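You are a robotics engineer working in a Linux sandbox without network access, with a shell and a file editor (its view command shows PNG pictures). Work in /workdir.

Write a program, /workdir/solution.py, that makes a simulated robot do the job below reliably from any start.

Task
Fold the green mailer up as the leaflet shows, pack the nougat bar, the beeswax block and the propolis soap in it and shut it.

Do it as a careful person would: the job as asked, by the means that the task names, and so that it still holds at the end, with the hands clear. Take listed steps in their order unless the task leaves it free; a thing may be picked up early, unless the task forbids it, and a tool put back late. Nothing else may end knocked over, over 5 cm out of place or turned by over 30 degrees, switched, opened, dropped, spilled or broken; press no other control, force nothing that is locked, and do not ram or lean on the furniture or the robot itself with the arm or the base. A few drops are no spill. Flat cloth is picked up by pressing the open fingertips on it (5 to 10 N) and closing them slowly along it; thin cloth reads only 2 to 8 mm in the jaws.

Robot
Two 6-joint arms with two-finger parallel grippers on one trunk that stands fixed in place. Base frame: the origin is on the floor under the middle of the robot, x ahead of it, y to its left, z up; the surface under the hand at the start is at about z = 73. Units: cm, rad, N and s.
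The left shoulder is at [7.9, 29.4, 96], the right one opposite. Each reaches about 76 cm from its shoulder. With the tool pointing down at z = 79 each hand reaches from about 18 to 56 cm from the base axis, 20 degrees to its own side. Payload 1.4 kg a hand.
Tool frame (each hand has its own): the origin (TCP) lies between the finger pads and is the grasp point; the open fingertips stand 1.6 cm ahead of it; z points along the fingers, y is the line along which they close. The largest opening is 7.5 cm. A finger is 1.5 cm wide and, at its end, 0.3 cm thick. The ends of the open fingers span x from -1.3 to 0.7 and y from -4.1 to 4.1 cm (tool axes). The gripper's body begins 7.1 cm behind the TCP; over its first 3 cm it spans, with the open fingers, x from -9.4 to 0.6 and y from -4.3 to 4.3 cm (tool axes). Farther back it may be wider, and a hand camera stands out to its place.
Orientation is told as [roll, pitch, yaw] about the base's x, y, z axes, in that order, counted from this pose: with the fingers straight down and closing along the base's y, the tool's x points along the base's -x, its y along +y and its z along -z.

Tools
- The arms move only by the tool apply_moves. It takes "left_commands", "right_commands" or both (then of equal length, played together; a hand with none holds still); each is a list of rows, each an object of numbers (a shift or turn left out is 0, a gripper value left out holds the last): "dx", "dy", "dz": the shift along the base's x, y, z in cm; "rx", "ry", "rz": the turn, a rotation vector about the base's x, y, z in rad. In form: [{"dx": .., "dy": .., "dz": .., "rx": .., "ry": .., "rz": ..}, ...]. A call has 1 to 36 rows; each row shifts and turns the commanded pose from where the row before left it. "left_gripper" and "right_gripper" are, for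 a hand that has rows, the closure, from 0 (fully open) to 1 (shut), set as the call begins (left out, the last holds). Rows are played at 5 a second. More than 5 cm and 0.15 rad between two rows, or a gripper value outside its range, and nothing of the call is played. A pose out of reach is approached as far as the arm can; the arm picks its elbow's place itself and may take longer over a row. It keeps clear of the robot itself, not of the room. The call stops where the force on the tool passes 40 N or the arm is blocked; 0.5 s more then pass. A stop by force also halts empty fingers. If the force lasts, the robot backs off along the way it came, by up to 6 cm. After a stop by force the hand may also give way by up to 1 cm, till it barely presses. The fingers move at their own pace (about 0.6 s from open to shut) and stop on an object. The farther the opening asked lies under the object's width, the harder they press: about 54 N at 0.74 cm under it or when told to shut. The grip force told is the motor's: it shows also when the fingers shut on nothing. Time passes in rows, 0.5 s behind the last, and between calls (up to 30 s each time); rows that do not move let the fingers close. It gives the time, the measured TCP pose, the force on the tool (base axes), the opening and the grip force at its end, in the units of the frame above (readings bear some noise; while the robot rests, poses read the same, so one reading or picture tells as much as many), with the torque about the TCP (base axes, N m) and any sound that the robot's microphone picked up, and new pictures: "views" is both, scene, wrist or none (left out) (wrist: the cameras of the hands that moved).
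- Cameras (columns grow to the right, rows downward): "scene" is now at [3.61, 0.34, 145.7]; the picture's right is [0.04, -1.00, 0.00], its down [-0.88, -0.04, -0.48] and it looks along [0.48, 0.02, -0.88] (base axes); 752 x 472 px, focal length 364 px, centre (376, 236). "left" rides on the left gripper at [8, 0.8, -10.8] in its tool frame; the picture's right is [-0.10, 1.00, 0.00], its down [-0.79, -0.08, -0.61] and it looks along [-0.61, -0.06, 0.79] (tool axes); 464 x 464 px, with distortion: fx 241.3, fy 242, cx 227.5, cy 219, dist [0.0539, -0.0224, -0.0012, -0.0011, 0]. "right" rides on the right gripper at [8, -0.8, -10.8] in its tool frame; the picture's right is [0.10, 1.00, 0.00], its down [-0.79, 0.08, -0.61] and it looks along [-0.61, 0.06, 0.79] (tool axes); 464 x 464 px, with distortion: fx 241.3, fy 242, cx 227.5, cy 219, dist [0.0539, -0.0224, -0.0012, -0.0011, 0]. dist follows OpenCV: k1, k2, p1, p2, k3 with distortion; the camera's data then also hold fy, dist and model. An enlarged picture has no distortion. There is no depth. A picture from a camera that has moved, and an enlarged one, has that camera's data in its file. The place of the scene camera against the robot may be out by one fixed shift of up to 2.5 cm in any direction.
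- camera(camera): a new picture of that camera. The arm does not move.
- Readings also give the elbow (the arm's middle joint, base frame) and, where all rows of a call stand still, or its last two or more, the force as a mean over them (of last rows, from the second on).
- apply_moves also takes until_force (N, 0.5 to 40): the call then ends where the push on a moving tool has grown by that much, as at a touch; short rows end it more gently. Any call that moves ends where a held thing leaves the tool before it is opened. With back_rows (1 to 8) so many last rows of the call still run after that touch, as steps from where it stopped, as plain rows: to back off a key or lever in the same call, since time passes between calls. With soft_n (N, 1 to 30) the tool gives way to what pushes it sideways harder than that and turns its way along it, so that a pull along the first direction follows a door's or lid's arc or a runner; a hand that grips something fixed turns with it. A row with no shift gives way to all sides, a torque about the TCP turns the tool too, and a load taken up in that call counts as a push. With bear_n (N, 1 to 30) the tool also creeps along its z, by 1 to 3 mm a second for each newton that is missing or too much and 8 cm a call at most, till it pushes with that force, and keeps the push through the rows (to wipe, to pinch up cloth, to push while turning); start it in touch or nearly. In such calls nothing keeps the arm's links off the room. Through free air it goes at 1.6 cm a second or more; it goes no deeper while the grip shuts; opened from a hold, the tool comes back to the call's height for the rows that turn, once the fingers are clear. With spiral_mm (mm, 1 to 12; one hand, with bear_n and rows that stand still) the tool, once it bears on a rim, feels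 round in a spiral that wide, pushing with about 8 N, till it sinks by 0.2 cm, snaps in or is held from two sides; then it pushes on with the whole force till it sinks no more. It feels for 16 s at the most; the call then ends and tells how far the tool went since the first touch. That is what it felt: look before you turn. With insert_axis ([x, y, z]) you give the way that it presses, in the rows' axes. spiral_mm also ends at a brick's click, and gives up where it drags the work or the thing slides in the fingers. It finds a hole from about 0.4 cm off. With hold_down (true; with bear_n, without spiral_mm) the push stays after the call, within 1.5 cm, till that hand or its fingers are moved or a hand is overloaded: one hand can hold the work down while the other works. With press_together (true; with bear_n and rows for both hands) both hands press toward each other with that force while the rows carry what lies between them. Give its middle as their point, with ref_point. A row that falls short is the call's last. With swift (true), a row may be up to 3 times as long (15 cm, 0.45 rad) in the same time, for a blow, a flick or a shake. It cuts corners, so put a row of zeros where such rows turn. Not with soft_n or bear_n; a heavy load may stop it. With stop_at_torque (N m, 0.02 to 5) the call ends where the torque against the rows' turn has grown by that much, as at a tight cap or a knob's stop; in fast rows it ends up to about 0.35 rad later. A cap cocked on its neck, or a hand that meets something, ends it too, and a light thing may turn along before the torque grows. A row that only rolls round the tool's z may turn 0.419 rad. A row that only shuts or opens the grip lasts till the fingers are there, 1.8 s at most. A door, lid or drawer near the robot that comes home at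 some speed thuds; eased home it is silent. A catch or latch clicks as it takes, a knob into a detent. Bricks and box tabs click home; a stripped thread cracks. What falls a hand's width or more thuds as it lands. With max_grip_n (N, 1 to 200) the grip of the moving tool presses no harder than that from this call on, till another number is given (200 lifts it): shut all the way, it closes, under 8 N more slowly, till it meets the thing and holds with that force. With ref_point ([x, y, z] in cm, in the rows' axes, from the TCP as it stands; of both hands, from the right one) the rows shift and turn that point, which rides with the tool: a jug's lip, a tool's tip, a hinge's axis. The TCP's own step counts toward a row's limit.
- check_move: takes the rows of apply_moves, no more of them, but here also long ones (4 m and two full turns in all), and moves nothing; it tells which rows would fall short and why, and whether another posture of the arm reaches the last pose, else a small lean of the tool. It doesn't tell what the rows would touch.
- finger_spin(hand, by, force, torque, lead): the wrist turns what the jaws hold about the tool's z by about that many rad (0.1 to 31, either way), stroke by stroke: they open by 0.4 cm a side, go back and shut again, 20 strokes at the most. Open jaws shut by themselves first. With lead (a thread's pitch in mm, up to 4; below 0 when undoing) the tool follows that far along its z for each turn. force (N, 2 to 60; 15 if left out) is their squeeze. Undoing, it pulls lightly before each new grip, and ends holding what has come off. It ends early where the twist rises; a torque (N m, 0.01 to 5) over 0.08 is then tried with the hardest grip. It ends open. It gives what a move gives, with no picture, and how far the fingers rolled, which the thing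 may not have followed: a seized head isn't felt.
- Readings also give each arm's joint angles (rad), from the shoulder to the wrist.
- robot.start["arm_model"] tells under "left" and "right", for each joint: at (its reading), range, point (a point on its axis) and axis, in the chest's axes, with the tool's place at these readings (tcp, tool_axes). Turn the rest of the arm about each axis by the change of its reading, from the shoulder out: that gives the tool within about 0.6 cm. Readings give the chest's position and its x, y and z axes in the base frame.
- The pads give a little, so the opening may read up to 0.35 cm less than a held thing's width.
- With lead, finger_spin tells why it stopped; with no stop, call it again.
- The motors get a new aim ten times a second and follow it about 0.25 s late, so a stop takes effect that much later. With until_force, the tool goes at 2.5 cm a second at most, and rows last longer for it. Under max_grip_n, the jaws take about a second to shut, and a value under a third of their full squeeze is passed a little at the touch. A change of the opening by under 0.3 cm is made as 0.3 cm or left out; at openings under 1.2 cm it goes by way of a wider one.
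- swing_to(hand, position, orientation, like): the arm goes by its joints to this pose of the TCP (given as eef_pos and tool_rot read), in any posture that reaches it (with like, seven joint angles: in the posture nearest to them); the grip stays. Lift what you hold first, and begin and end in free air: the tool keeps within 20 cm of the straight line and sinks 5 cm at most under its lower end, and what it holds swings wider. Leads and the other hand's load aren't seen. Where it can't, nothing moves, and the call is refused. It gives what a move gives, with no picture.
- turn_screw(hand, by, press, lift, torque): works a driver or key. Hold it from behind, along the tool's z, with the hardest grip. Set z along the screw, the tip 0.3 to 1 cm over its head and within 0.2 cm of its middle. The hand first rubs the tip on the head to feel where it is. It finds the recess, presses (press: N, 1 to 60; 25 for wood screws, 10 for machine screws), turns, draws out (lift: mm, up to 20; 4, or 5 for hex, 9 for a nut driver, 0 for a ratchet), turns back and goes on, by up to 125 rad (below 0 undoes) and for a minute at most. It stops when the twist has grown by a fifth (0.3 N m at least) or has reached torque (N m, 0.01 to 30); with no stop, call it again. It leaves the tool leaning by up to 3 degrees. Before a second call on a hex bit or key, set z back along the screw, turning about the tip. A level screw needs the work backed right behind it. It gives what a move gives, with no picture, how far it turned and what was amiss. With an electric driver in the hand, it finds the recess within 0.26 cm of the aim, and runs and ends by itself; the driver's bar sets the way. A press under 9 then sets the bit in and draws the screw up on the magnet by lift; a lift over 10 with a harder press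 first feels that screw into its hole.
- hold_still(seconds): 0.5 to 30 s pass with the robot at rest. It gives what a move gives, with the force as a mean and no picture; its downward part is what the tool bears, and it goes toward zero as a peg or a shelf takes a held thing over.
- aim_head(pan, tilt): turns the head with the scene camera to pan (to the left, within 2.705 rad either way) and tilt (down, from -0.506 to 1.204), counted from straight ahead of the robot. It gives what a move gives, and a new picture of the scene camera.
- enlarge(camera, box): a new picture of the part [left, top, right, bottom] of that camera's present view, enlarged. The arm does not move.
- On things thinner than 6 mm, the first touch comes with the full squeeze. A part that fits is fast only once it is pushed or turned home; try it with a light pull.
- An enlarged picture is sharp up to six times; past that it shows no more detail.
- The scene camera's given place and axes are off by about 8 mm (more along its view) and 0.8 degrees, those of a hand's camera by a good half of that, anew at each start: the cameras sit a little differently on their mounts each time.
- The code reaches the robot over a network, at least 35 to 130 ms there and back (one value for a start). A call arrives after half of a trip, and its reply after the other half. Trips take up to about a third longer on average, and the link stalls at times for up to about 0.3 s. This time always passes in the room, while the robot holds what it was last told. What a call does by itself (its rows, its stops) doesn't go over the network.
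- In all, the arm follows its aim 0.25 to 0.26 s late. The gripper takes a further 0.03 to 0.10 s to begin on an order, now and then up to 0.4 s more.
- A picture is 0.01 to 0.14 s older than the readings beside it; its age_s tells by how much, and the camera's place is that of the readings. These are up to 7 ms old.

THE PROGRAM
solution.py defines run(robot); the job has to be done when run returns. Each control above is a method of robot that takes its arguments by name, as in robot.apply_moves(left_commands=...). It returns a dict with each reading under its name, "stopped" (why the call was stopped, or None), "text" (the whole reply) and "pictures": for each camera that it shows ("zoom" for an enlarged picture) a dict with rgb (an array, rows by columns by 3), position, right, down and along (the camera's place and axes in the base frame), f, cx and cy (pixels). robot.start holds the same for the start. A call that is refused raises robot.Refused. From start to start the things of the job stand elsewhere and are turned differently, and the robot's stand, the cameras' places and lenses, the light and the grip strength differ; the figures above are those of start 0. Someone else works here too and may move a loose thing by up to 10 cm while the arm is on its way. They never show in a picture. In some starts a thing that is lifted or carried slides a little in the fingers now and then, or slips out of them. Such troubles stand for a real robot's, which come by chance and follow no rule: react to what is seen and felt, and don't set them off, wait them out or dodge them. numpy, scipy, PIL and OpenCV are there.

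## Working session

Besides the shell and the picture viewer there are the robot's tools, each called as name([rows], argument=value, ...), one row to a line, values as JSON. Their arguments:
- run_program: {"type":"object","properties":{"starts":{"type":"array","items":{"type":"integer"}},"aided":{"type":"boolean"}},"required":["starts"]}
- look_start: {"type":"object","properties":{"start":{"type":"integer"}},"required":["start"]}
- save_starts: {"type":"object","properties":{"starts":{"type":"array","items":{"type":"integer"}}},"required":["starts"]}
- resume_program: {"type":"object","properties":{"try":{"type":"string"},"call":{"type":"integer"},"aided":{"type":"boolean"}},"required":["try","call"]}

Start 0 reads:
t: 0.0
left_eef_pos: [34.75, 18.92, 97.37]
left_tool_rot: [0.002, -0.003, 0.0]
left_contact_force: [-0.3, 0.4, 0.4]
left_wrist_torque: [-0.03, 0.01, 0.0]
left_width: 7.5
left_grasp_force: 0.1
left_joint angles: [0.325, 0.295, 0.0, 1.51, 1.335, 1.574, 0.323]
left_elbow: [15.2, 26.9, 121.3]
right_eef_pos: [32.08, -9.67, 94.17]
right_tool_rot: [0.0, -0.005, 0.003]
right_contact_force: [0.0, -0.5, -0.9]
right_wrist_torque: [-0.01, -0.01, 0.03]
right_width: 7.5
right_grasp_force: 0.0
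right_joint angles: [0.59, 0.365, 0.0, 1.541, 1.23, 1.574, 0.588]
right_elbow: [15.47, -23.6, 120.7]
chest position: [0.01, -0.01, 95.99]
chest axes: [[1.0, 0.0, 0.0], [0.0, 1.0, 0.0], [0.0, 0.0, 1.0]]
head pan, tilt: [0.042, 1.07]
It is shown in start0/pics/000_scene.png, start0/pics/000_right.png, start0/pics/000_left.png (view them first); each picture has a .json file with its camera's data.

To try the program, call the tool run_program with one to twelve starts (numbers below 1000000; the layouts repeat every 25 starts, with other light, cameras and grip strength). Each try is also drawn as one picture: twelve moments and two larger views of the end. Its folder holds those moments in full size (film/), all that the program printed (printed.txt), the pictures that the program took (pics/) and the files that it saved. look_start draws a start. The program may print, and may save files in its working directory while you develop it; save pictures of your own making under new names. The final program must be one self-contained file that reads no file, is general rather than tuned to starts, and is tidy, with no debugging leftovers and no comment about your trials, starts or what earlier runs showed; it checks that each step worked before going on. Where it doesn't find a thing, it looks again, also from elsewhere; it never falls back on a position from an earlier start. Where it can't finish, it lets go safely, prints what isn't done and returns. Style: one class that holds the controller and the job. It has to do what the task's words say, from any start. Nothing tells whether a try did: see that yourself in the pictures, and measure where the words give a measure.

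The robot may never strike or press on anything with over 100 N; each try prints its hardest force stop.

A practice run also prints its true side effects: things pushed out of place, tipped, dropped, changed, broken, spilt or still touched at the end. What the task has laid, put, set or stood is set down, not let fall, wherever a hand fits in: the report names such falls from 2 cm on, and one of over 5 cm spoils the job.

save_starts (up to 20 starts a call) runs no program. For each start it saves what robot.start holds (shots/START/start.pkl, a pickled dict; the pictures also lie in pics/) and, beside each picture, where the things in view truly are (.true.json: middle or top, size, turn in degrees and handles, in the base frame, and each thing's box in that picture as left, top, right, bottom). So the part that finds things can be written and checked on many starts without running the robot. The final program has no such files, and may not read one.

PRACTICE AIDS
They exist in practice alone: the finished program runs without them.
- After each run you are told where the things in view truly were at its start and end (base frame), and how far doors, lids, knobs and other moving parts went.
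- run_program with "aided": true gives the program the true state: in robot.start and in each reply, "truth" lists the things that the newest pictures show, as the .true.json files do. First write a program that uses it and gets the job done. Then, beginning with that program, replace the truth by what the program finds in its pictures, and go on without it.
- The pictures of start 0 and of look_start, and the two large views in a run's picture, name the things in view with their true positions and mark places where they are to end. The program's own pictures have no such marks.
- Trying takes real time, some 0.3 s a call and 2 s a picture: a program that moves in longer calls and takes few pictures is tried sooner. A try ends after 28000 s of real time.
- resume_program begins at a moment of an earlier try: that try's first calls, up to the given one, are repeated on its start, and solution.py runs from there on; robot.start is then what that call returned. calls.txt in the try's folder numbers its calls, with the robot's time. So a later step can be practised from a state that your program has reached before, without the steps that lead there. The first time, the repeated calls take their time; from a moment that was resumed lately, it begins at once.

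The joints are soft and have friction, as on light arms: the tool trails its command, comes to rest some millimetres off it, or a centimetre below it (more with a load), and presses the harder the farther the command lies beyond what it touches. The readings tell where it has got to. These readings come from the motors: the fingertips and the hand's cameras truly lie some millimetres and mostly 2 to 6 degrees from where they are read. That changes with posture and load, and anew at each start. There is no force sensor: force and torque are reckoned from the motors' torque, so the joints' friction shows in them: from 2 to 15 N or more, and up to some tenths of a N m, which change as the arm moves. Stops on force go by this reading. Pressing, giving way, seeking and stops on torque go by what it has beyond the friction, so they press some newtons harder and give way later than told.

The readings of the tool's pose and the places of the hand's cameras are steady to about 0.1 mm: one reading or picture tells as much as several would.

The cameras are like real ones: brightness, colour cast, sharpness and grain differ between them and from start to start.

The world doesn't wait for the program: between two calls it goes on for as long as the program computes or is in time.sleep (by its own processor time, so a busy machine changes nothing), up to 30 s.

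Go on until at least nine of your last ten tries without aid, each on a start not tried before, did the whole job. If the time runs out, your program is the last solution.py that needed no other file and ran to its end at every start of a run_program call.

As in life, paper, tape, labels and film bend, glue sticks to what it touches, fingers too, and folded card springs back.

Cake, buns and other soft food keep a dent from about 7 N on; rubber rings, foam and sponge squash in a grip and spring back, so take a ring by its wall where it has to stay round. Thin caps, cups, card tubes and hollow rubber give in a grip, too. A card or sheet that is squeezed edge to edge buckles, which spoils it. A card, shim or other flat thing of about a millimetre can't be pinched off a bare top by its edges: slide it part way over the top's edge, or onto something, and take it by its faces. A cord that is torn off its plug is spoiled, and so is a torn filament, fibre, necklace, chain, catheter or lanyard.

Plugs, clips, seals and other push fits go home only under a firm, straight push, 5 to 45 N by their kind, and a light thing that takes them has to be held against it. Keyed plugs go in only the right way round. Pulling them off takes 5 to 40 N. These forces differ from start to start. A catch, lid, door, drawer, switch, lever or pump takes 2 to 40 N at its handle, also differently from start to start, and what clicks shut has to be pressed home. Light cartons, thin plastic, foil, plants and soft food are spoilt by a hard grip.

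```bash
cd /workdir; ls -laR . | head -100; nproc; free -g; python3 -c "import sys, numpy, scipy, cv2, PIL; print(sys.version, numpy.__version__, scipy.__version__, cv2.__version__, PIL.__version__)"
```

```text
.:
total 16
drwxr-xr-x  4 agent agent 4096 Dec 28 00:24 .
drwxr-xr-x 22 root  root  4096 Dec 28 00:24 ..
drwxr-xr-x  2 agent agent 4096 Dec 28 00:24 pics
drwxr-xr-x  3 agent agent 4096 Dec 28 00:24 start0

./pics:
total 8
drwxr-xr-x 2 agent agent 4096 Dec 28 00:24 .
drwxr-xr-x 4 agent agent 4096 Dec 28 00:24 ..

./start0:
total 12
drwxr-xr-x 3 agent agent 4096 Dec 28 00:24 .
drwxr-xr-x 4 agent agent 4096 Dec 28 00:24 ..
drwxr-xr-x 2 agent agent 4096 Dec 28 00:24 pics

./start0/pics:
total 1024
drwxr-xr-x 2 agent agent   4096 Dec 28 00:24 .
drwxr-xr-x 3 agent agent   4096 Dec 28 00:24 ..
-rw-r--r-- 1 agent agent    277 Jan  1  1970 000_left.json
-rw-r--r-- 1 agent agent 311512 Jan  1  1970 000_left.png
-rw-r--r-- 1 agent agent    278 Jan  1  1970 000_right.json
-rw-r--r-- 1 agent agent 258130 Jan  1  1970 000_right.png
-rw-r--r-- 1 agent agent    193 Jan  1  1970 000_scene.json
-rw-r--r-- 1 agent agent 449706 Jan  1  1970 000_scene.png
2
               total        used        free      shared  buff/cache   available
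Mem:               3           0           3           0           0           3
Swap:              0           0           0
3.13.15 (main, Aug  5 2026, 12:25:43) [GCC 15.3.0] 2.3.5 1.16.1 4.12.0 12.3.0
```

View /workdir/start0/pics/000_scene.png

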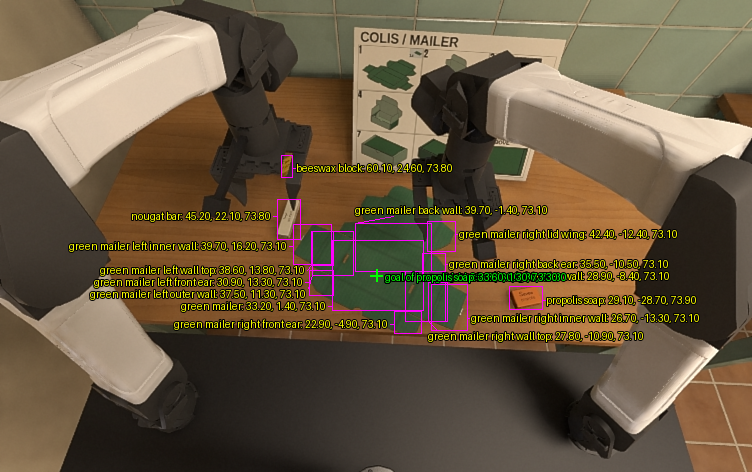

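View /workdir/start0/pics/000_right.png

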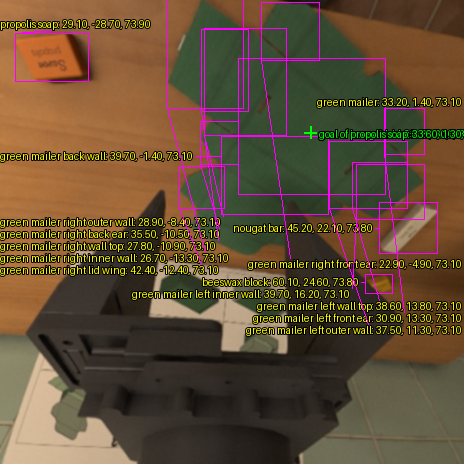

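View /workdir/start0/pics/000_left.png

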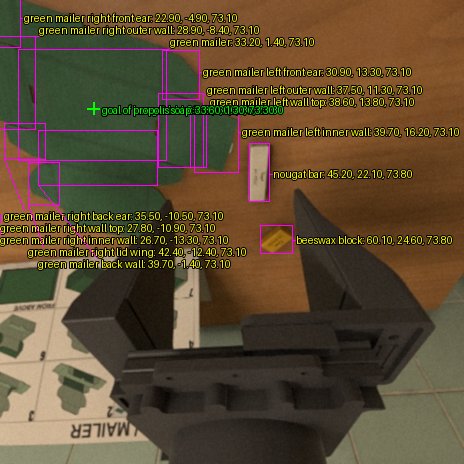

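save_starts(starts=[0,1,2,3,4,5,6,7,8,9,10,11,12])

```text
shots/0: start.pkl, pics/000_scene.true.json, pics/000_right.true.json, pics/000_left.true.json
shots/1: start.pkl, pics/000_scene.true.json, pics/000_right.true.json, pics/000_left.true.json
shots/2: start.pkl, pics/000_scene.true.json, pics/000_right.true.json, pics/000_left.true.json
shots/3: start.pkl, pics/000_scene.true.json, pics/000_right.true.json, pics/000_left.true.json
shots/4: start.pkl, pics/000_scene.true.json, pics/000_right.true.json, pics/000_left.true.json
shots/5: start.pkl, pics/000_scene.true.json, pics/000_right.true.json, pics/000_left.true.json
shots/6: start.pkl, pics/000_scene.true.json, pics/000_right.true.json, pics/000_left.true.json
shots/7: start.pkl, pics/000_scene.true.json, pics/000_right.true.json, pics/000_left.true.json
shots/8: start.pkl, pics/000_scene.true.json, pics/000_right.true.json, pics/000_left.true.json
shots/9: start.pkl, pics/000_scene.true.json, pics/000_right.true.json, pics/000_left.true.json
shots/10: start.pkl, pics/000_scene.true.json, pics/000_right.true.json, pics/000_left.true.json
shots/11: start.pkl, pics/000_scene.true.json, pics/000_right.true.json, pics/000_left.true.json
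shots/12: start.pkl, pics/000_scene.true.json, pics/000_right.true.json, pics/000_left.true.json
```

```bash
cd /workdir; cat start0/pics/*.json; ls -R shots | head -40
```

```text
{"position": [26.75, 19.65, 108.07], "right": [0.0987, 0.9951, 0.0029], "down": [0.7849, -0.0797, 0.6145], "along": [0.6117, -0.0584, -0.7889], "f": 241.3, "cx": 227.5, "cy": 219.0, "fy": 242.0, "dist": [0.0539, -0.0224, -0.0012, -0.0011, 0], "model": "radial", "age_s": 0.029}{"position": [24.06, -10.53, 104.94], "right": [-0.0995, 0.9951, -0.0001], "down": [0.7836, 0.0784, 0.6162], "along": [0.6132, 0.0613, -0.7875], "f": 241.3, "cx": 227.5, "cy": 219.0, "fy": 242.0, "dist": [0.0539, -0.0224, -0.0012, -0.0011, 0], "model": "radial", "age_s": 0.031}{"position": [3.61, 0.34, 145.7], "right": [0.0418, -0.9991, 0.0], "down": [-0.8763, -0.0366, -0.4803], "along": [0.4799, 0.0201, -0.8771], "f": 364.3, "cx": 376.0, "cy": 236.0, "age_s": 0.026}shots:
0
1
10
11
12
2
3
4
5
6
7
8
9

shots/0:
pics
start.pkl

shots/0/pics:
000_left.json
000_left.png
000_left.true.json
000_right.json
000_right.png
000_right.true.json
000_scene.json
000_scene.png
000_scene.true.json

shots/1:
pics
start.pkl

shots/1/pics:
000_left.json
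000_left.png
000_left.true.json
000_right.json
000_right.png
```

```bash
cd /workdir; python3 -c "
import json,pickle
d=json.load(open('shots/0/pics/000_scene.true.json'))
for x in (d if isinstance(d,list) else d.items()): print(x)
s=pickle.load(open('shots/0/start.pkl','rb'))
for k,v in s.items():
    if k!='pictures': print(k,':',v)
for k,v in s['pictures'].items(): print(k,{a:b for a,b in v.items() if a!='rgb'})
"
```

```text
('time_s', 0.0)
('things', [{'name': 'green mailer', 'centre': [33.2, 1.4, 73.1], 'size': [16.6, 9.3, 0.3], 'yaw': -114.0, 'tilt': 0, 'foot_top_z': [73.0, 73.3], 'box': [332, 240, 423, 310]}, {'name': 'nougat bar', 'centre': [45.2, 22.1, 73.8], 'size': [9.5, 2.7, 1.7], 'yaw': -7.0, 'tilt': 0, 'foot_top_z': [73.0, 74.7], 'box': [277, 199, 300, 239]}, {'name': 'green mailer inside', 'top': [33.6, 1.3, 73.3], 'size': [12.2, 6.6], 'yaw': -114.0}, {'name': 'beeswax block', 'centre': [60.1, 24.6, 73.8], 'size': [5.6, 3.4, 1.7], 'yaw': -47.0, 'tilt': 0, 'foot_top_z': [73.0, 74.7], 'box': [281, 155, 292, 177]}, {'name': 'propolis soap', 'centre': [29.1, -28.7, 73.9], 'size': [5.4, 3.6, 1.8], 'yaw': -76.0, 'tilt': 0, 'foot_top_z': [73.0, 74.8], 'box': [509, 286, 542, 309]}, {'name': 'green mailer right outer wall', 'centre': [28.9, -8.4, 73.1], 'moves': 'turns', 'axis': [-0.92, 0.4, 0.0], 'pivot': [29.8, -6.2, 73.1], 'now': -0.0, 'shut_open': [90.0, 0.0], 'box': [405, 271, 445, 321]}, {'name': 'green mailer right back ear', 'centre': [35.5, -10.5, 73.1], 'handles': [[34.6, -11.7, 73.1]], 'moves': 'turns', 'axis': [-0.92, 0.4, 0.0], 'pivot': [36.5, -8.8, 73.1], 'now': 0.0, 'shut_open': [90.0, 0.0], 'box': [422, 253, 445, 277]}, {'name': 'green mailer right wall top', 'centre': [27.8, -10.9, 73.1], 'moves': 'turns', 'axis': [-0.92, 0.4, 0.0], 'pivot': [27.9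, -10.6, 73.1], 'now': -0.0, 'shut_open': [90.0, 0.0], 'box': [428, 282, 447, 321]}, {'name': 'green mailer right inner wall', 'centre': [26.7, -13.3, 73.1], 'handles': [[26.1, -14.8, 73.1]], 'moves': 'turns', 'axis': [-0.92, 0.4, 0.0], 'pivot': [27.6, -11.2, 73.1], 'now': 0.0, 'shut_open': [90.0, 0.0], 'box': [431, 284, 467, 330]}, {'name': 'green mailer right front ear', 'centre': [22.9, -4.9, 73.1], 'handles': [[22.6, -6.4, 73.1]], 'moves': 'turns', 'axis': [-0.92, 0.4, 0.0], 'pivot': [23.5, -3.0, 73.1], 'now': -0.0, 'shut_open': [90.0, 0.0], 'box': [394, 311, 421, 333]}, {'name': 'green mailer right lid wing', 'centre': [42.4, -12.4, 73.1], 'handles': [[42.7, -14.0, 73.1]], 'moves': 'turns', 'axis': [-0.92, 0.4, 0.0], 'pivot': [42.9, -10.7, 73.1], 'now': 0.0, 'shut_open': [90.0, 0.0], 'box': [427, 221, 455, 251]}, {'name': 'green mailer back wall', 'centre': [39.7, -1.4, 73.1], 'moves': 'turns', 'axis': [-0.4, -0.92, 0.0], 'pivot': [37.4, -0.4, 73.1], 'now': -0.0, 'shut_open': [90.0, 0.0], 'box': [355, 223, 431, 271]}, {'name': 'green mailer left inner wall', 'centre': [39.7, 16.2, 73.1], 'handles': [[40.3, 17.6, 73.1]], 'moves': 'turns', 'axis': [0.92, -0.4, 0.0], 'pivot': [38.8, 14.1, 73.1], 'now': 0.0, 'shut_open': [90.0, 0.0], 'box': [293, 224, 331, 264]}, {'name': 'green mailer left wall top', 'centre': [38.6, 13.8, 73.1], 'moves': 'turns', 'axis': [0.92, -0.4, 0.0], 'pivot': [38.5, 13.4, 73.1], 'now': -0.0, 'shut_open': [90.0, 0.0], 'box': [311, 231, 333, 265]}, {'name': 'green mailer left front ear', 'centre': [30.9, 13.3, 73.1], 'handles': [[31.8, 14.5, 73.1]], 'moves': 'turns', 'axis': [0.92, -0.4, 0.0], 'pivot': [29.9, 11.6, 73.1], 'now': -0.0, 'shut_open': [90.0, 0.0], 'box': [309, 270, 333, 295]}, {'name': 'green mailer left outer wall', 'centre': [37.5,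 11.3, 73.1], 'moves': 'turns', 'axis': [0.92, -0.4, 0.0], 'pivot': [36.5, 9.0, 73.1], 'now': -0.0, 'shut_open': [90.0, 0.0], 'box': [312, 231, 353, 275]}])
stopped : None
text : t: 0.0
left_eef_pos: [34.75, 18.92, 97.37]
left_tool_rot: [0.002, -0.003, 0.0]
left_contact_force: [-0.3, 0.4, 0.4]
left_wrist_torque: [-0.03, 0.01, 0.0]
left_width: 7.5
left_grasp_force: 0.1
left_joint angles: [0.325, 0.295, 0.0, 1.51, 1.335, 1.574, 0.323]
left_elbow: [15.2, 26.9, 121.3]
right_eef_pos: [32.08, -9.67, 94.17]
right_tool_rot: [0.0, -0.005, 0.003]
right_contact_force: [0.0, -0.5, -0.9]
right_wrist_torque: [-0.01, -0.01, 0.03]
right_width: 7.5
right_grasp_force: 0.0
right_joint angles: [0.59, 0.365, 0.0, 1.541, 1.23, 1.574, 0.588]
right_elbow: [15.47, -23.6, 120.7]
chest position: [0.01, -0.01, 95.99]
chest axes: [[1.0, 0.0, 0.0], [0.0, 1.0, 0.0], [0.0, 0.0, 1.0]]
head pan, tilt: [0.042, 1.07]
t : 0.0
left_eef_pos : [34.75, 18.92, 97.37]
left_tool_rot : [0.002, -0.003, 0.0]
left_contact_force : [-0.3, 0.4, 0.4]
left_wrist_torque : [-0.03, 0.01, 0.0]
left_width : 7.5
left_grasp_force : 0.1
left_joint angles : [0.325, 0.295, 0.0, 1.51, 1.335, 1.574, 0.323]
left_elbow : [15.2, 26.9, 121.3]
right_eef_pos : [32.08, -9.67, 94.17]
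right_tool_rot : [0.0, -0.005, 0.003]
right_contact_force : [0.0, -0.5, -0.9]
right_wrist_torque : [-0.01, -0.01, 0.03]
right_width : 7.5
right_grasp_force : 0.0
right_joint angles : [0.59, 0.365, 0.0, 1.541, 1.23, 1.574, 0.588]
right_elbow : [15.47, -23.6, 120.7]
chest position : [0.01, -0.01, 95.99]
chest axes : [[1.0, 0.0, 0.0], [0.0, 1.0, 0.0], [0.0, 0.0, 1.0]]
head pan, tilt : [0.042, 1.07]
arm_model : {'left': {'at': [0.32393, 0.29496, 0.0, 1.50954, 1.33465, 1.57376, 0.32323], 'range': [[-2.58309, 3.01942], [-1.53589, 2.05949], [0.0, 0.0], [0.03491, 3.05433], [-1.53589, 1.53589], [0.03491, 3.10669], [-2.05949, 2.05949]], 'point': [[6.0, 30.0, -4.09], [7.9, 29.36, 0.0], [7.9, 29.36, 0.0], [15.17, 26.92, 25.26], [39.08, 18.89, 25.43], [42.84, 17.63, 18.04], [39.11, 18.89, 14.5]], 'axis': [[0.0, 0.0, -1.0], [0.3184, 0.948, 0.0], [0.0, 0.0, 0.0], [0.3184, 0.948, 0.0], [0.3184, 0.948, 0.0], [0.948, -0.3184, 0.0025], [-0.0034, -0.0021, 1.0]], 'slides': [False, False, False, False, False, False, False], 'tcp': [34.75, 18.92, 1.38], 'tool_axes': [[-1.0, 0.0008, -0.0034], [0.0008, 1.0, 0.0021], [0.0034, 0.0021, -1.0]]}, 'right': {'at': [0.5901, 0.36565, 0.0, 1.54147, 1.23028, 1.57376, 0.58748], 'range': [[-2.58309, 3.01942], [-1.53589, 2.05949], [0.0, 0.0], [0.03491, 3.05433], [-1.53589, 1.53589], [0.03491, 3.10669], [-2.05949, 2.05949]], 'point': [[6.0, -30.0, -4.09], [7.66, -28.89, 0.0], [7.66, -28.89, 0.0], [15.5, -23.63, 24.66], [36.36, -9.66, 22.23], [39.67, -7.45, 14.85], [36.41, -9.65, 11.3]], 'axis': [[0.0, 0.0, 1.0], [-0.5564, 0.8309, 0.0], [0.0, 0.0, 0.0], [-0.5564, 0.8309, 0.0], [-0.5564, 0.8309, 0.0], [-0.8309, -0.5564, -0.0042], [0.0051, -0.0001, -1.0]], 'slides': [False, False, False, False, False, False, False], 'tcp': [32.08, -9.66, -1.82], 'tool_axes': [[-1.0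, -0.0026, -0.0051], [-0.0026, 1.0, -0.0001], [0.0051, -0.0001, -1.0]]}}
scene {'position': array([  3.61,   0.34, 145.7 ]), 'right': array([ 0.0418, -0.9991,  0.    ]), 'down': array([-0.8763, -0.0366, -0.4803]), 'along': array([ 0.4799,  0.0201, -0.8771]), 'f': 364.3, 'cx': 376.0, 'cy': 236.0, 'age_s': 0.026}
right {'position': array([ 24.06, -10.53, 104.94]), 'right': array([-9.950e-02,  9.951e-01, -1.000e-04]), 'down': array([0.7836, 0.0784, 0.6162]), 'along': array([ 0.6132,  0.0613, -0.7875]), 'f': 241.3, 'cx': 227.5, 'cy': 219.0, 'fy': 242.0, 'dist': array([ 0.0539, -0.0224, -0.0012, -0.0011,  0.    ]), 'model': 'radial', 'age_s': 0.031}
left {'position': array([ 26.75,  19.65, 108.07]), 'right': array([0.0987, 0.9951, 0.0029]), 'down': array([ 0.7849, -0.0797,  0.6145]), 'along': array([ 0.6117, -0.0584, -0.7889]), 'f': 241.3, 'cx': 227.5, 'cy': 219.0, 'fy': 242.0, 'dist': array([ 0.0539, -0.0224, -0.0012, -0.0011,  0.    ]), 'model': 'radial', 'age_s': 0.029}
```

save_starts(starts=[13,14,15,16,17,18,19,20,21,22,23,24])

```text
shots/13: start.pkl, pics/000_scene.true.json, pics/000_right.true.json, pics/000_left.true.json
shots/14: start.pkl, pics/000_scene.true.json, pics/000_right.true.json, pics/000_left.true.json
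shots/15: start.pkl, pics/000_scene.true.json, pics/000_right.true.json, pics/000_left.true.json
shots/16: start.pkl, pics/000_scene.true.json, pics/000_right.true.json, pics/000_left.true.json
shots/17: start.pkl, pics/000_scene.true.json, pics/000_right.true.json, pics/000_left.true.json
shots/18: start.pkl, pics/000_scene.true.json, pics/000_right.true.json, pics/000_left.true.json
shots/19: start.pkl, pics/000_scene.true.json, pics/000_right.true.json, pics/000_left.true.json
shots/20: start.pkl, pics/000_scene.true.json, pics/000_right.true.json, pics/000_left.true.json
shots/21: start.pkl, pics/000_scene.true.json, pics/000_right.true.json, pics/000_left.true.json
shots/22: start.pkl, pics/000_scene.true.json, pics/000_right.true.json, pics/000_left.true.json
shots/23: start.pkl, pics/000_scene.true.json, pics/000_right.true.json, pics/000_left.true.json
shots/24: start.pkl, pics/000_scene.true.json, pics/000_right.true.json, pics/000_left.true.json
```

View /workdir/shots/0/pics/000_scene.png

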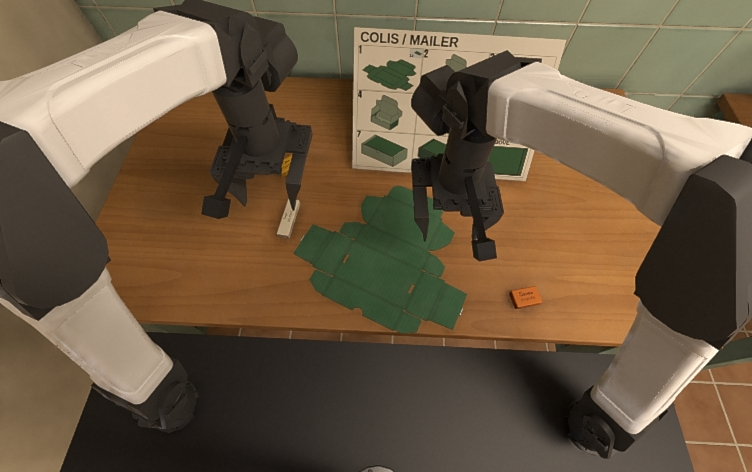

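```bash
cd /workdir; mkdir -p my; python3 -c "
import json,pickle,numpy as np
from PIL import Image, ImageDraw
for part,rng in enumerate([range(0,9),range(9,18),range(18,25)]):
    M=Image.new('RGB',(600*3,377*3))
    for k,i in enumerate(rng):
        im=Image.open(f'shots/{i}/pics/000_scene.png').convert('RGB').resize((600,377),Image.LANCZOS)
        ImageDraw.Draw(im).text((5,5),str(i),fill=(255,255,0))
        M.paste(im,((k%3)*600,(k//3)*377))
    M.save(f'my/mont{part}.png')
for i in range(25):
    seen={}
    for c in ['scene','left','right']:
        d=json.load(open(f'shots/{i}/pics/000_{c}.true.json'))
        for t in d['things']: seen.setdefault(t['name'],t)
    s=pickle.load(open(f'shots/{i}/start.pkl','rb'))
    print(i,s['left_eef_pos'],s['right_eef_pos'],s['chest position'],s['head pan, tilt'])
    for n,t in seen.items():
        if 'moves' not in t: print('   ',n,t.get('centre',t.get('top')),t['size'],t['yaw'])
"
```

```text
0 [34.75, 18.92, 97.37] [32.08, -9.67, 94.17] [0.01, -0.01, 95.99] [0.042, 1.07]
    green mailer [33.2, 1.4, 73.1] [16.6, 9.3, 0.3] -114.0
    nougat bar [45.2, 22.1, 73.8] [9.5, 2.7, 1.7] -7.0
    green mailer inside [33.6, 1.3, 73.3] [12.2, 6.6] -114.0
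    beeswax block [60.1, 24.6, 73.8] [5.6, 3.4, 1.7] -47.0
    propolis soap [29.1, -28.7, 73.9] [5.4, 3.6, 1.8] -76.0
1 [29.86, 25.8, 102.26] [27.38, -1.41, 94.27] [-0.0, -0.0, 96.0] [0.37, 1.134]
    green mailer [38.5, 5.2, 73.1] [16.6, 9.3, 0.3] 143.0
    nougat bar [26.6, 34.5, 73.8] [9.5, 2.7, 1.7] -174.0
    green mailer inside [38.2, 4.8, 73.3] [12.2, 6.6] 143.0
    beeswax block [33.3, 27.2, 73.8] [5.6, 3.4, 1.7] 79.0
    propolis soap [44.4, -16.0, 73.9] [5.4, 3.6, 1.8] 101.0
2 [29.48, 15.8, 102.47] [26.03, -8.57, 99.35] [0.0, 0.0, 95.99] [0.089, 1.066]
    green mailer [43.4, -0.5, 73.1] [16.6, 9.3, 0.3] -132.0
    nougat bar [49.7, 27.1, 73.8] [9.5, 2.7, 1.7] -130.0
    green mailer inside [43.7, -0.8, 73.3] [12.2, 6.6] -132.0
    beeswax block [37.2, 15.2, 73.8] [5.6, 3.4, 1.7] -52.0
    propolis soap [36.7, -27.3, 73.9] [5.4, 3.6, 1.8] -41.0
3 [35.41, 17.46, 94.17] [26.49, -6.57, 98.04] [0.0, 0.01, 95.99] [-0.007, 1.021]
    green mailer [38.0, -0.6, 73.1] [16.6, 9.3, 0.3] -79.0
    nougat bar [59.1, 16.4, 73.8] [9.5, 2.7, 1.7] 119.0
    green mailer inside [38.3, -0.6, 73.3] [12.2, 6.6] -79.0
    beeswax block [46.9, 19.9, 73.8] [5.6, 3.4, 1.7] -128.0
    propolis soap [57.5, -19.3, 73.9] [5.4, 3.6, 1.8] 123.0
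4 [35.31, 17.61, 94.28] [31.41, -11.05, 98.74] [-0.01, -0.0, 96.0] [-0.098, 1.047]
    green mailer [45.9, -2.7, 73.1] [16.6, 9.3, 0.3] 117.0
    nougat bar [44.2, 19.8, 73.8] [9.5, 2.7, 1.7] -15.0
    green mailer inside [45.5, -2.9, 73.3] [12.2, 6.6] 117.0
    beeswax block [31.6, 18.8, 73.8] [5.6, 3.4, 1.7] -82.0
    propolis soap [59.1, -31.2, 73.9] [5.4, 3.6, 1.8] -105.0
5 [39.37, 29.85, 94.27] [26.92, -4.89, 99.75] [0.02, -0.0, 95.98] [0.23, 1.208]
    green mailer [28.6, 1.9, 73.1] [16.6, 9.3, 0.3] -35.0
    nougat bar [24.1, 32.1, 73.8] [9.5, 2.7, 1.7] 110.0
    green mailer inside [28.8, 2.2, 73.3] [12.2, 6.6] -35.0
    beeswax block [38.4, 32.1, 73.8] [5.6, 3.4, 1.7] 17.0
    propolis soap [19.1, -16.4, 73.9] [5.4, 3.6, 1.8] 0.0
6 [31.52, 10.95, 94.3] [31.46, -11.23, 96.59] [-0.01, -0.0, 96.0] [0.126, 1.014]
    green mailer [30.5, -4.7, 73.1] [16.6, 9.3, 0.3] 51.0
    nougat bar [28.1, 25.8, 73.8] [9.5, 2.7, 1.7] 100.0
    green mailer inside [30.2, -4.5, 73.3] [12.2, 6.6] 51.0
    beeswax block [52.2, 7.9, 73.8] [5.6, 3.4, 1.7] -28.0
    propolis soap [43.9, -29.2, 73.9] [5.4, 3.6, 1.8] -72.0
7 [30.93, 24.4, 94.29] [27.37, -0.87, 94.26] [-0.0, -0.01, 96.0] [0.387, 1.023]
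    green mailer [55.6, 11.7, 73.1] [16.6, 9.3, 0.3] 114.0
    nougat bar [50.1, 41.1, 73.8] [9.5, 2.7, 1.7] 12.0
    green mailer inside [55.2, 11.6, 73.3] [12.2, 6.6] 114.0
    beeswax block [39.9, 31.5, 73.8] [5.6, 3.4, 1.7] 146.0
    propolis soap [44.3, -8.9, 73.9] [5.4, 3.6, 1.8] -162.0
8 [32.28, 8.6, 94.3] [31.0, -24.47, 100.34] [-0.0, 0.01, 95.99] [-0.148, 1.112]
    green mailer [41.1, -13.3, 73.1] [16.6, 9.3, 0.3] -149.0
    nougat bar [30.9, 25.2, 73.8] [9.5, 2.7, 1.7] -74.0
    green mailer inside [41.3, -13.6, 73.3] [12.2, 6.6] -149.0
    beeswax block [37.6, 13.3, 73.8] [5.6, 3.4, 1.7] 133.0
    propolis soap [32.6, -40.6, 73.9] [5.4, 3.6, 1.8] 41.0
9 [34.31, 34.61, 94.27] [27.35, -0.59, 94.31] [-0.0, -0.02, 95.99] [0.08, 1.037]
    green mailer [51.2, 11.7, 73.1] [16.6, 9.3, 0.3] 64.0
    nougat bar [48.0, 30.2, 73.8] [9.5, 2.7, 1.7] -8.0
    green mailer inside [50.8, 11.8, 73.3] [12.2, 6.6] 64.0
    beeswax block [48.7, 41.6, 73.8] [5.6, 3.4, 1.7] -50.0
    propolis soap [40.2, -19.7, 73.9] [5.4, 3.6, 1.8] -135.0
10 [33.68, 20.68, 98.04] [26.59, -6.65, 98.3] [0.01, -0.01, 96.01] [0.131, 1.031]
    green mailer [41.4, -1.3, 73.1] [16.6, 9.3, 0.3] -98.0
    nougat bar [40.6, 29.1, 73.8] [9.5, 2.7, 1.7] -138.0
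    green mailer inside [41.8, -1.3, 73.3] [12.2, 6.6] -98.0
    beeswax block [58.7, 29.0, 73.8] [5.6, 3.4, 1.7] -22.0
    propolis soap [34.1, -27.5, 73.9] [5.4, 3.6, 1.8] 160.0
11 [34.25, 19.61, 97.44] [26.5, -6.6, 100.74] [0.01, -0.0, 96.01] [0.106, 1.182]
    green mailer [34.9, -1.8, 73.1] [16.6, 9.3, 0.3] -116.0
    nougat bar [31.6, 40.8, 73.8] [9.5, 2.7, 1.7] -143.0
    green mailer inside [35.3, -2.0, 73.3] [12.2, 6.6] -116.0
    beeswax block [23.9, 26.4, 73.8] [5.6, 3.4, 1.7] -142.0
    propolis soap [37.1, -26.1, 73.9] [5.4, 3.6, 1.8] -17.0
12 [31.08, 12.1, 99.2] [31.86, -10.04, 94.3] [-0.01, 0.0, 96.01] [0.141, 1.087]
    green mailer [37.1, -4.5, 73.1] [16.6, 9.3, 0.3] -70.0
    nougat bar [45.1, 19.5, 73.8] [9.5, 2.7, 1.7] -27.0
    green mailer inside [37.5, -4.4, 73.3] [12.2, 6.6] -70.0
    beeswax block [32.7, 28.7, 73.8] [5.6, 3.4, 1.7] -93.0
    propolis soap [51.4, -26.0, 73.9] [5.4, 3.6, 1.8] -44.0
13 [27.87, 27.88, 94.29] [27.4, 0.11, 94.28] [0.02, 0.0, 96.01] [0.346, 1.094]
    green mailer [43.2, 10.4, 73.1] [16.6, 9.3, 0.3] -35.0
    nougat bar [28.1, 44.3, 73.8] [9.5, 2.7, 1.7] 53.0
    green mailer inside [43.4, 10.7, 73.3] [12.2, 6.6] -35.0
    beeswax block [25.1, 29.2, 73.8] [5.6, 3.4, 1.7] -50.0
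    propolis soap [31.7, -4.0, 73.9] [5.4, 3.6, 1.8] -171.0
14 [34.47, 23.85, 94.28] [26.78, -5.72, 100.02] [-0.01, 0.0, 95.99] [0.138, 1.08]
    green mailer [46.2, 3.4, 73.1] [16.6, 9.3, 0.3] -20.0
    nougat bar [38.2, 29.8, 73.8] [9.5, 2.7, 1.7] 2.0
    green mailer inside [46.4, 3.8, 73.3] [12.2, 6.6] -20.0
    beeswax block [33.1, 45.9, 73.8] [5.6, 3.4, 1.7] 178.0
    propolis soap [34.7, -32.0, 73.9] [5.4, 3.6, 1.8] -78.0
15 [29.36, 15.68, 100.04] [36.28, -15.69, 94.27] [-0.0, -0.0, 96.02] [-0.29, 1.021]
    green mailer [45.6, -4.2, 73.1] [16.6, 9.3, 0.3] -12.0
    nougat bar [41.9, 25.3, 73.8] [9.5, 2.7, 1.7] 0.0
    green mailer inside [45.6, -3.8, 73.3] [12.2, 6.6] -12.0
    beeswax block [56.5, 21.8, 73.8] [5.6, 3.4, 1.7] 171.0
    propolis soap [33.4, -20.3, 73.9] [5.4, 3.6, 1.8] -162.0
16 [27.95, 27.97, 98.39] [27.13, -3.9, 94.21] [0.0, 0.01, 96.0] [0.171, 1.103]
    green mailer [33.5, 10.2, 73.1] [16.6, 9.3, 0.3] -122.0
    nougat bar [34.5, 42.4, 73.8] [9.5, 2.7, 1.7] 79.0
    green mailer inside [33.8, 9.9, 73.3] [12.2, 6.6] -122.0
    beeswax block [42.0, 33.6, 73.8] [5.6, 3.4, 1.7] 91.0
    propolis soap [25.5, -31.2, 73.9] [5.4, 3.6, 1.8] -58.0
17 [26.64, 5.93, 97.68] [32.89, -21.82, 94.3] [0.02, -0.0, 95.99] [0.024, 1.124]
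    green mailer [35.6, -16.7, 73.1] [16.6, 9.3, 0.3] -4.0
    nougat bar [41.3, 28.5, 73.8] [9.5, 2.7, 1.7] 15.0
    green mailer inside [35.6, -16.3, 73.3] [12.2, 6.6] -4.0
    beeswax block [48.0, 7.8, 73.8] [5.6, 3.4, 1.7] 46.0
    propolis soap [35.8, -36.0, 73.9] [5.4, 3.6, 1.8] 126.0
18 [35.48, 17.39, 94.26] [30.89, -12.4, 99.09] [0.0, 0.01, 96.01] [-0.152, 0.991]
    green mailer [47.8, -5.4, 73.1] [16.6, 9.3, 0.3] 9.0
    nougat bar [63.6, 17.9, 73.8] [9.5, 2.7, 1.7] -167.0
    green mailer inside [47.7, -5.0, 73.3] [12.2, 6.6] 9.0
    beeswax block [50.0, 23.9, 73.8] [5.6, 3.4, 1.7] -156.0
    propolis soap [42.7, -33.5, 73.9] [5.4, 3.6, 1.8] 118.0
19 [30.9, 12.94, 99.21] [36.23, -15.68, 94.28] [-0.0, -0.01, 96.01] [-0.152, 1.045]
    green mailer [47.7, -0.9, 73.1] [16.6, 9.3, 0.3] -132.0
    nougat bar [43.1, 17.3, 73.8] [9.5, 2.7, 1.7] -136.0
    green mailer inside [48.0, -1.1, 73.3] [12.2, 6.6] -132.0
    beeswax block [53.4, 25.9, 73.8] [5.6, 3.4, 1.7] -96.0
    propolis soap [44.9, -35.9, 73.9] [5.4, 3.6, 1.8] -143.0
20 [31.92, 10.03, 98.02] [35.36, -17.55, 94.26] [0.01, 0.0, 95.99] [0.073, 1.196]
    green mailer [34.7, -4.5, 73.1] [16.6, 9.3, 0.3] 108.0
    nougat bar [33.4, 24.3, 73.8] [9.5, 2.7, 1.7] -1.0
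    green mailer inside [34.3, -4.6, 73.3] [12.2, 6.6] 108.0
    beeswax block [20.4, 16.8, 73.8] [5.6, 3.4, 1.7] 143.0
    propolis soap [41.5, -29.5, 73.9] [5.4, 3.6, 1.8] -54.0
21 [29.75, 15.32, 101.49] [36.12, -16.04, 94.19] [0.01, -0.02, 96.0] [0.03, 1.037]
    green mailer [43.7, -1.6, 73.1] [16.6, 9.3, 0.3] -109.0
    nougat bar [36.1, 30.2, 73.8] [9.5, 2.7, 1.7] 112.0
    green mailer inside [44.1, -1.7, 73.3] [12.2, 6.6] -109.0
    beeswax block [54.6, 20.1, 73.8] [5.6, 3.4, 1.7] 68.0
    propolis soap [40.9, -34.2, 73.9] [5.4, 3.6, 1.8] 115.0
22 [34.68, 18.99, 94.25] [31.76, -10.44, 94.3] [0.0, 0.0, 96.0] [0.208, 1.101]
    green mailer [42.2, -5.6, 73.1] [16.6, 9.3, 0.3] -23.0
    nougat bar [38.4, 24.7, 73.8] [9.5, 2.7, 1.7] -28.0
    green mailer inside [42.4, -5.3, 73.3] [12.2, 6.6] -23.0
    beeswax block [52.1, 24.9, 73.8] [5.6, 3.4, 1.7] -74.0
    propolis soap [29.3, -23.8, 73.9] [5.4, 3.6, 1.8] -10.0
23 [36.35, 22.52, 94.27] [26.61, -6.2, 96.77] [0.01, -0.01, 95.99] [0.023, 1.054]
    green mailer [30.5, 4.0, 73.1] [16.6, 9.3, 0.3] 144.0
    nougat bar [49.3, 27.2, 73.8] [9.5, 2.7, 1.7] -134.0
    green mailer inside [30.2, 3.6, 73.3] [12.2, 6.6] 144.0
    beeswax block [43.6, 42.4, 73.8] [5.6, 3.4, 1.7] 162.0
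    propolis soap [34.3, -25.7, 73.9] [5.4, 3.6, 1.8] 24.0
24 [35.84, 16.38, 94.31] [31.4, -11.44, 94.31] [-0.02, -0.0, 96.0] [0.11, 1.138]
    green mailer [33.4, -1.7, 73.1] [16.6, 9.3, 0.3] -111.0
    nougat bar [32.3, 23.6, 73.8] [9.5, 2.7, 1.7] -120.0
    green mailer inside [33.7, -1.9, 73.3] [12.2, 6.6] -111.0
    beeswax block [20.9, 15.3, 73.8] [5.6, 3.4, 1.7] -113.0
    propolis soap [30.1, -31.7, 73.9] [5.4, 3.6, 1.8] -99.0
```

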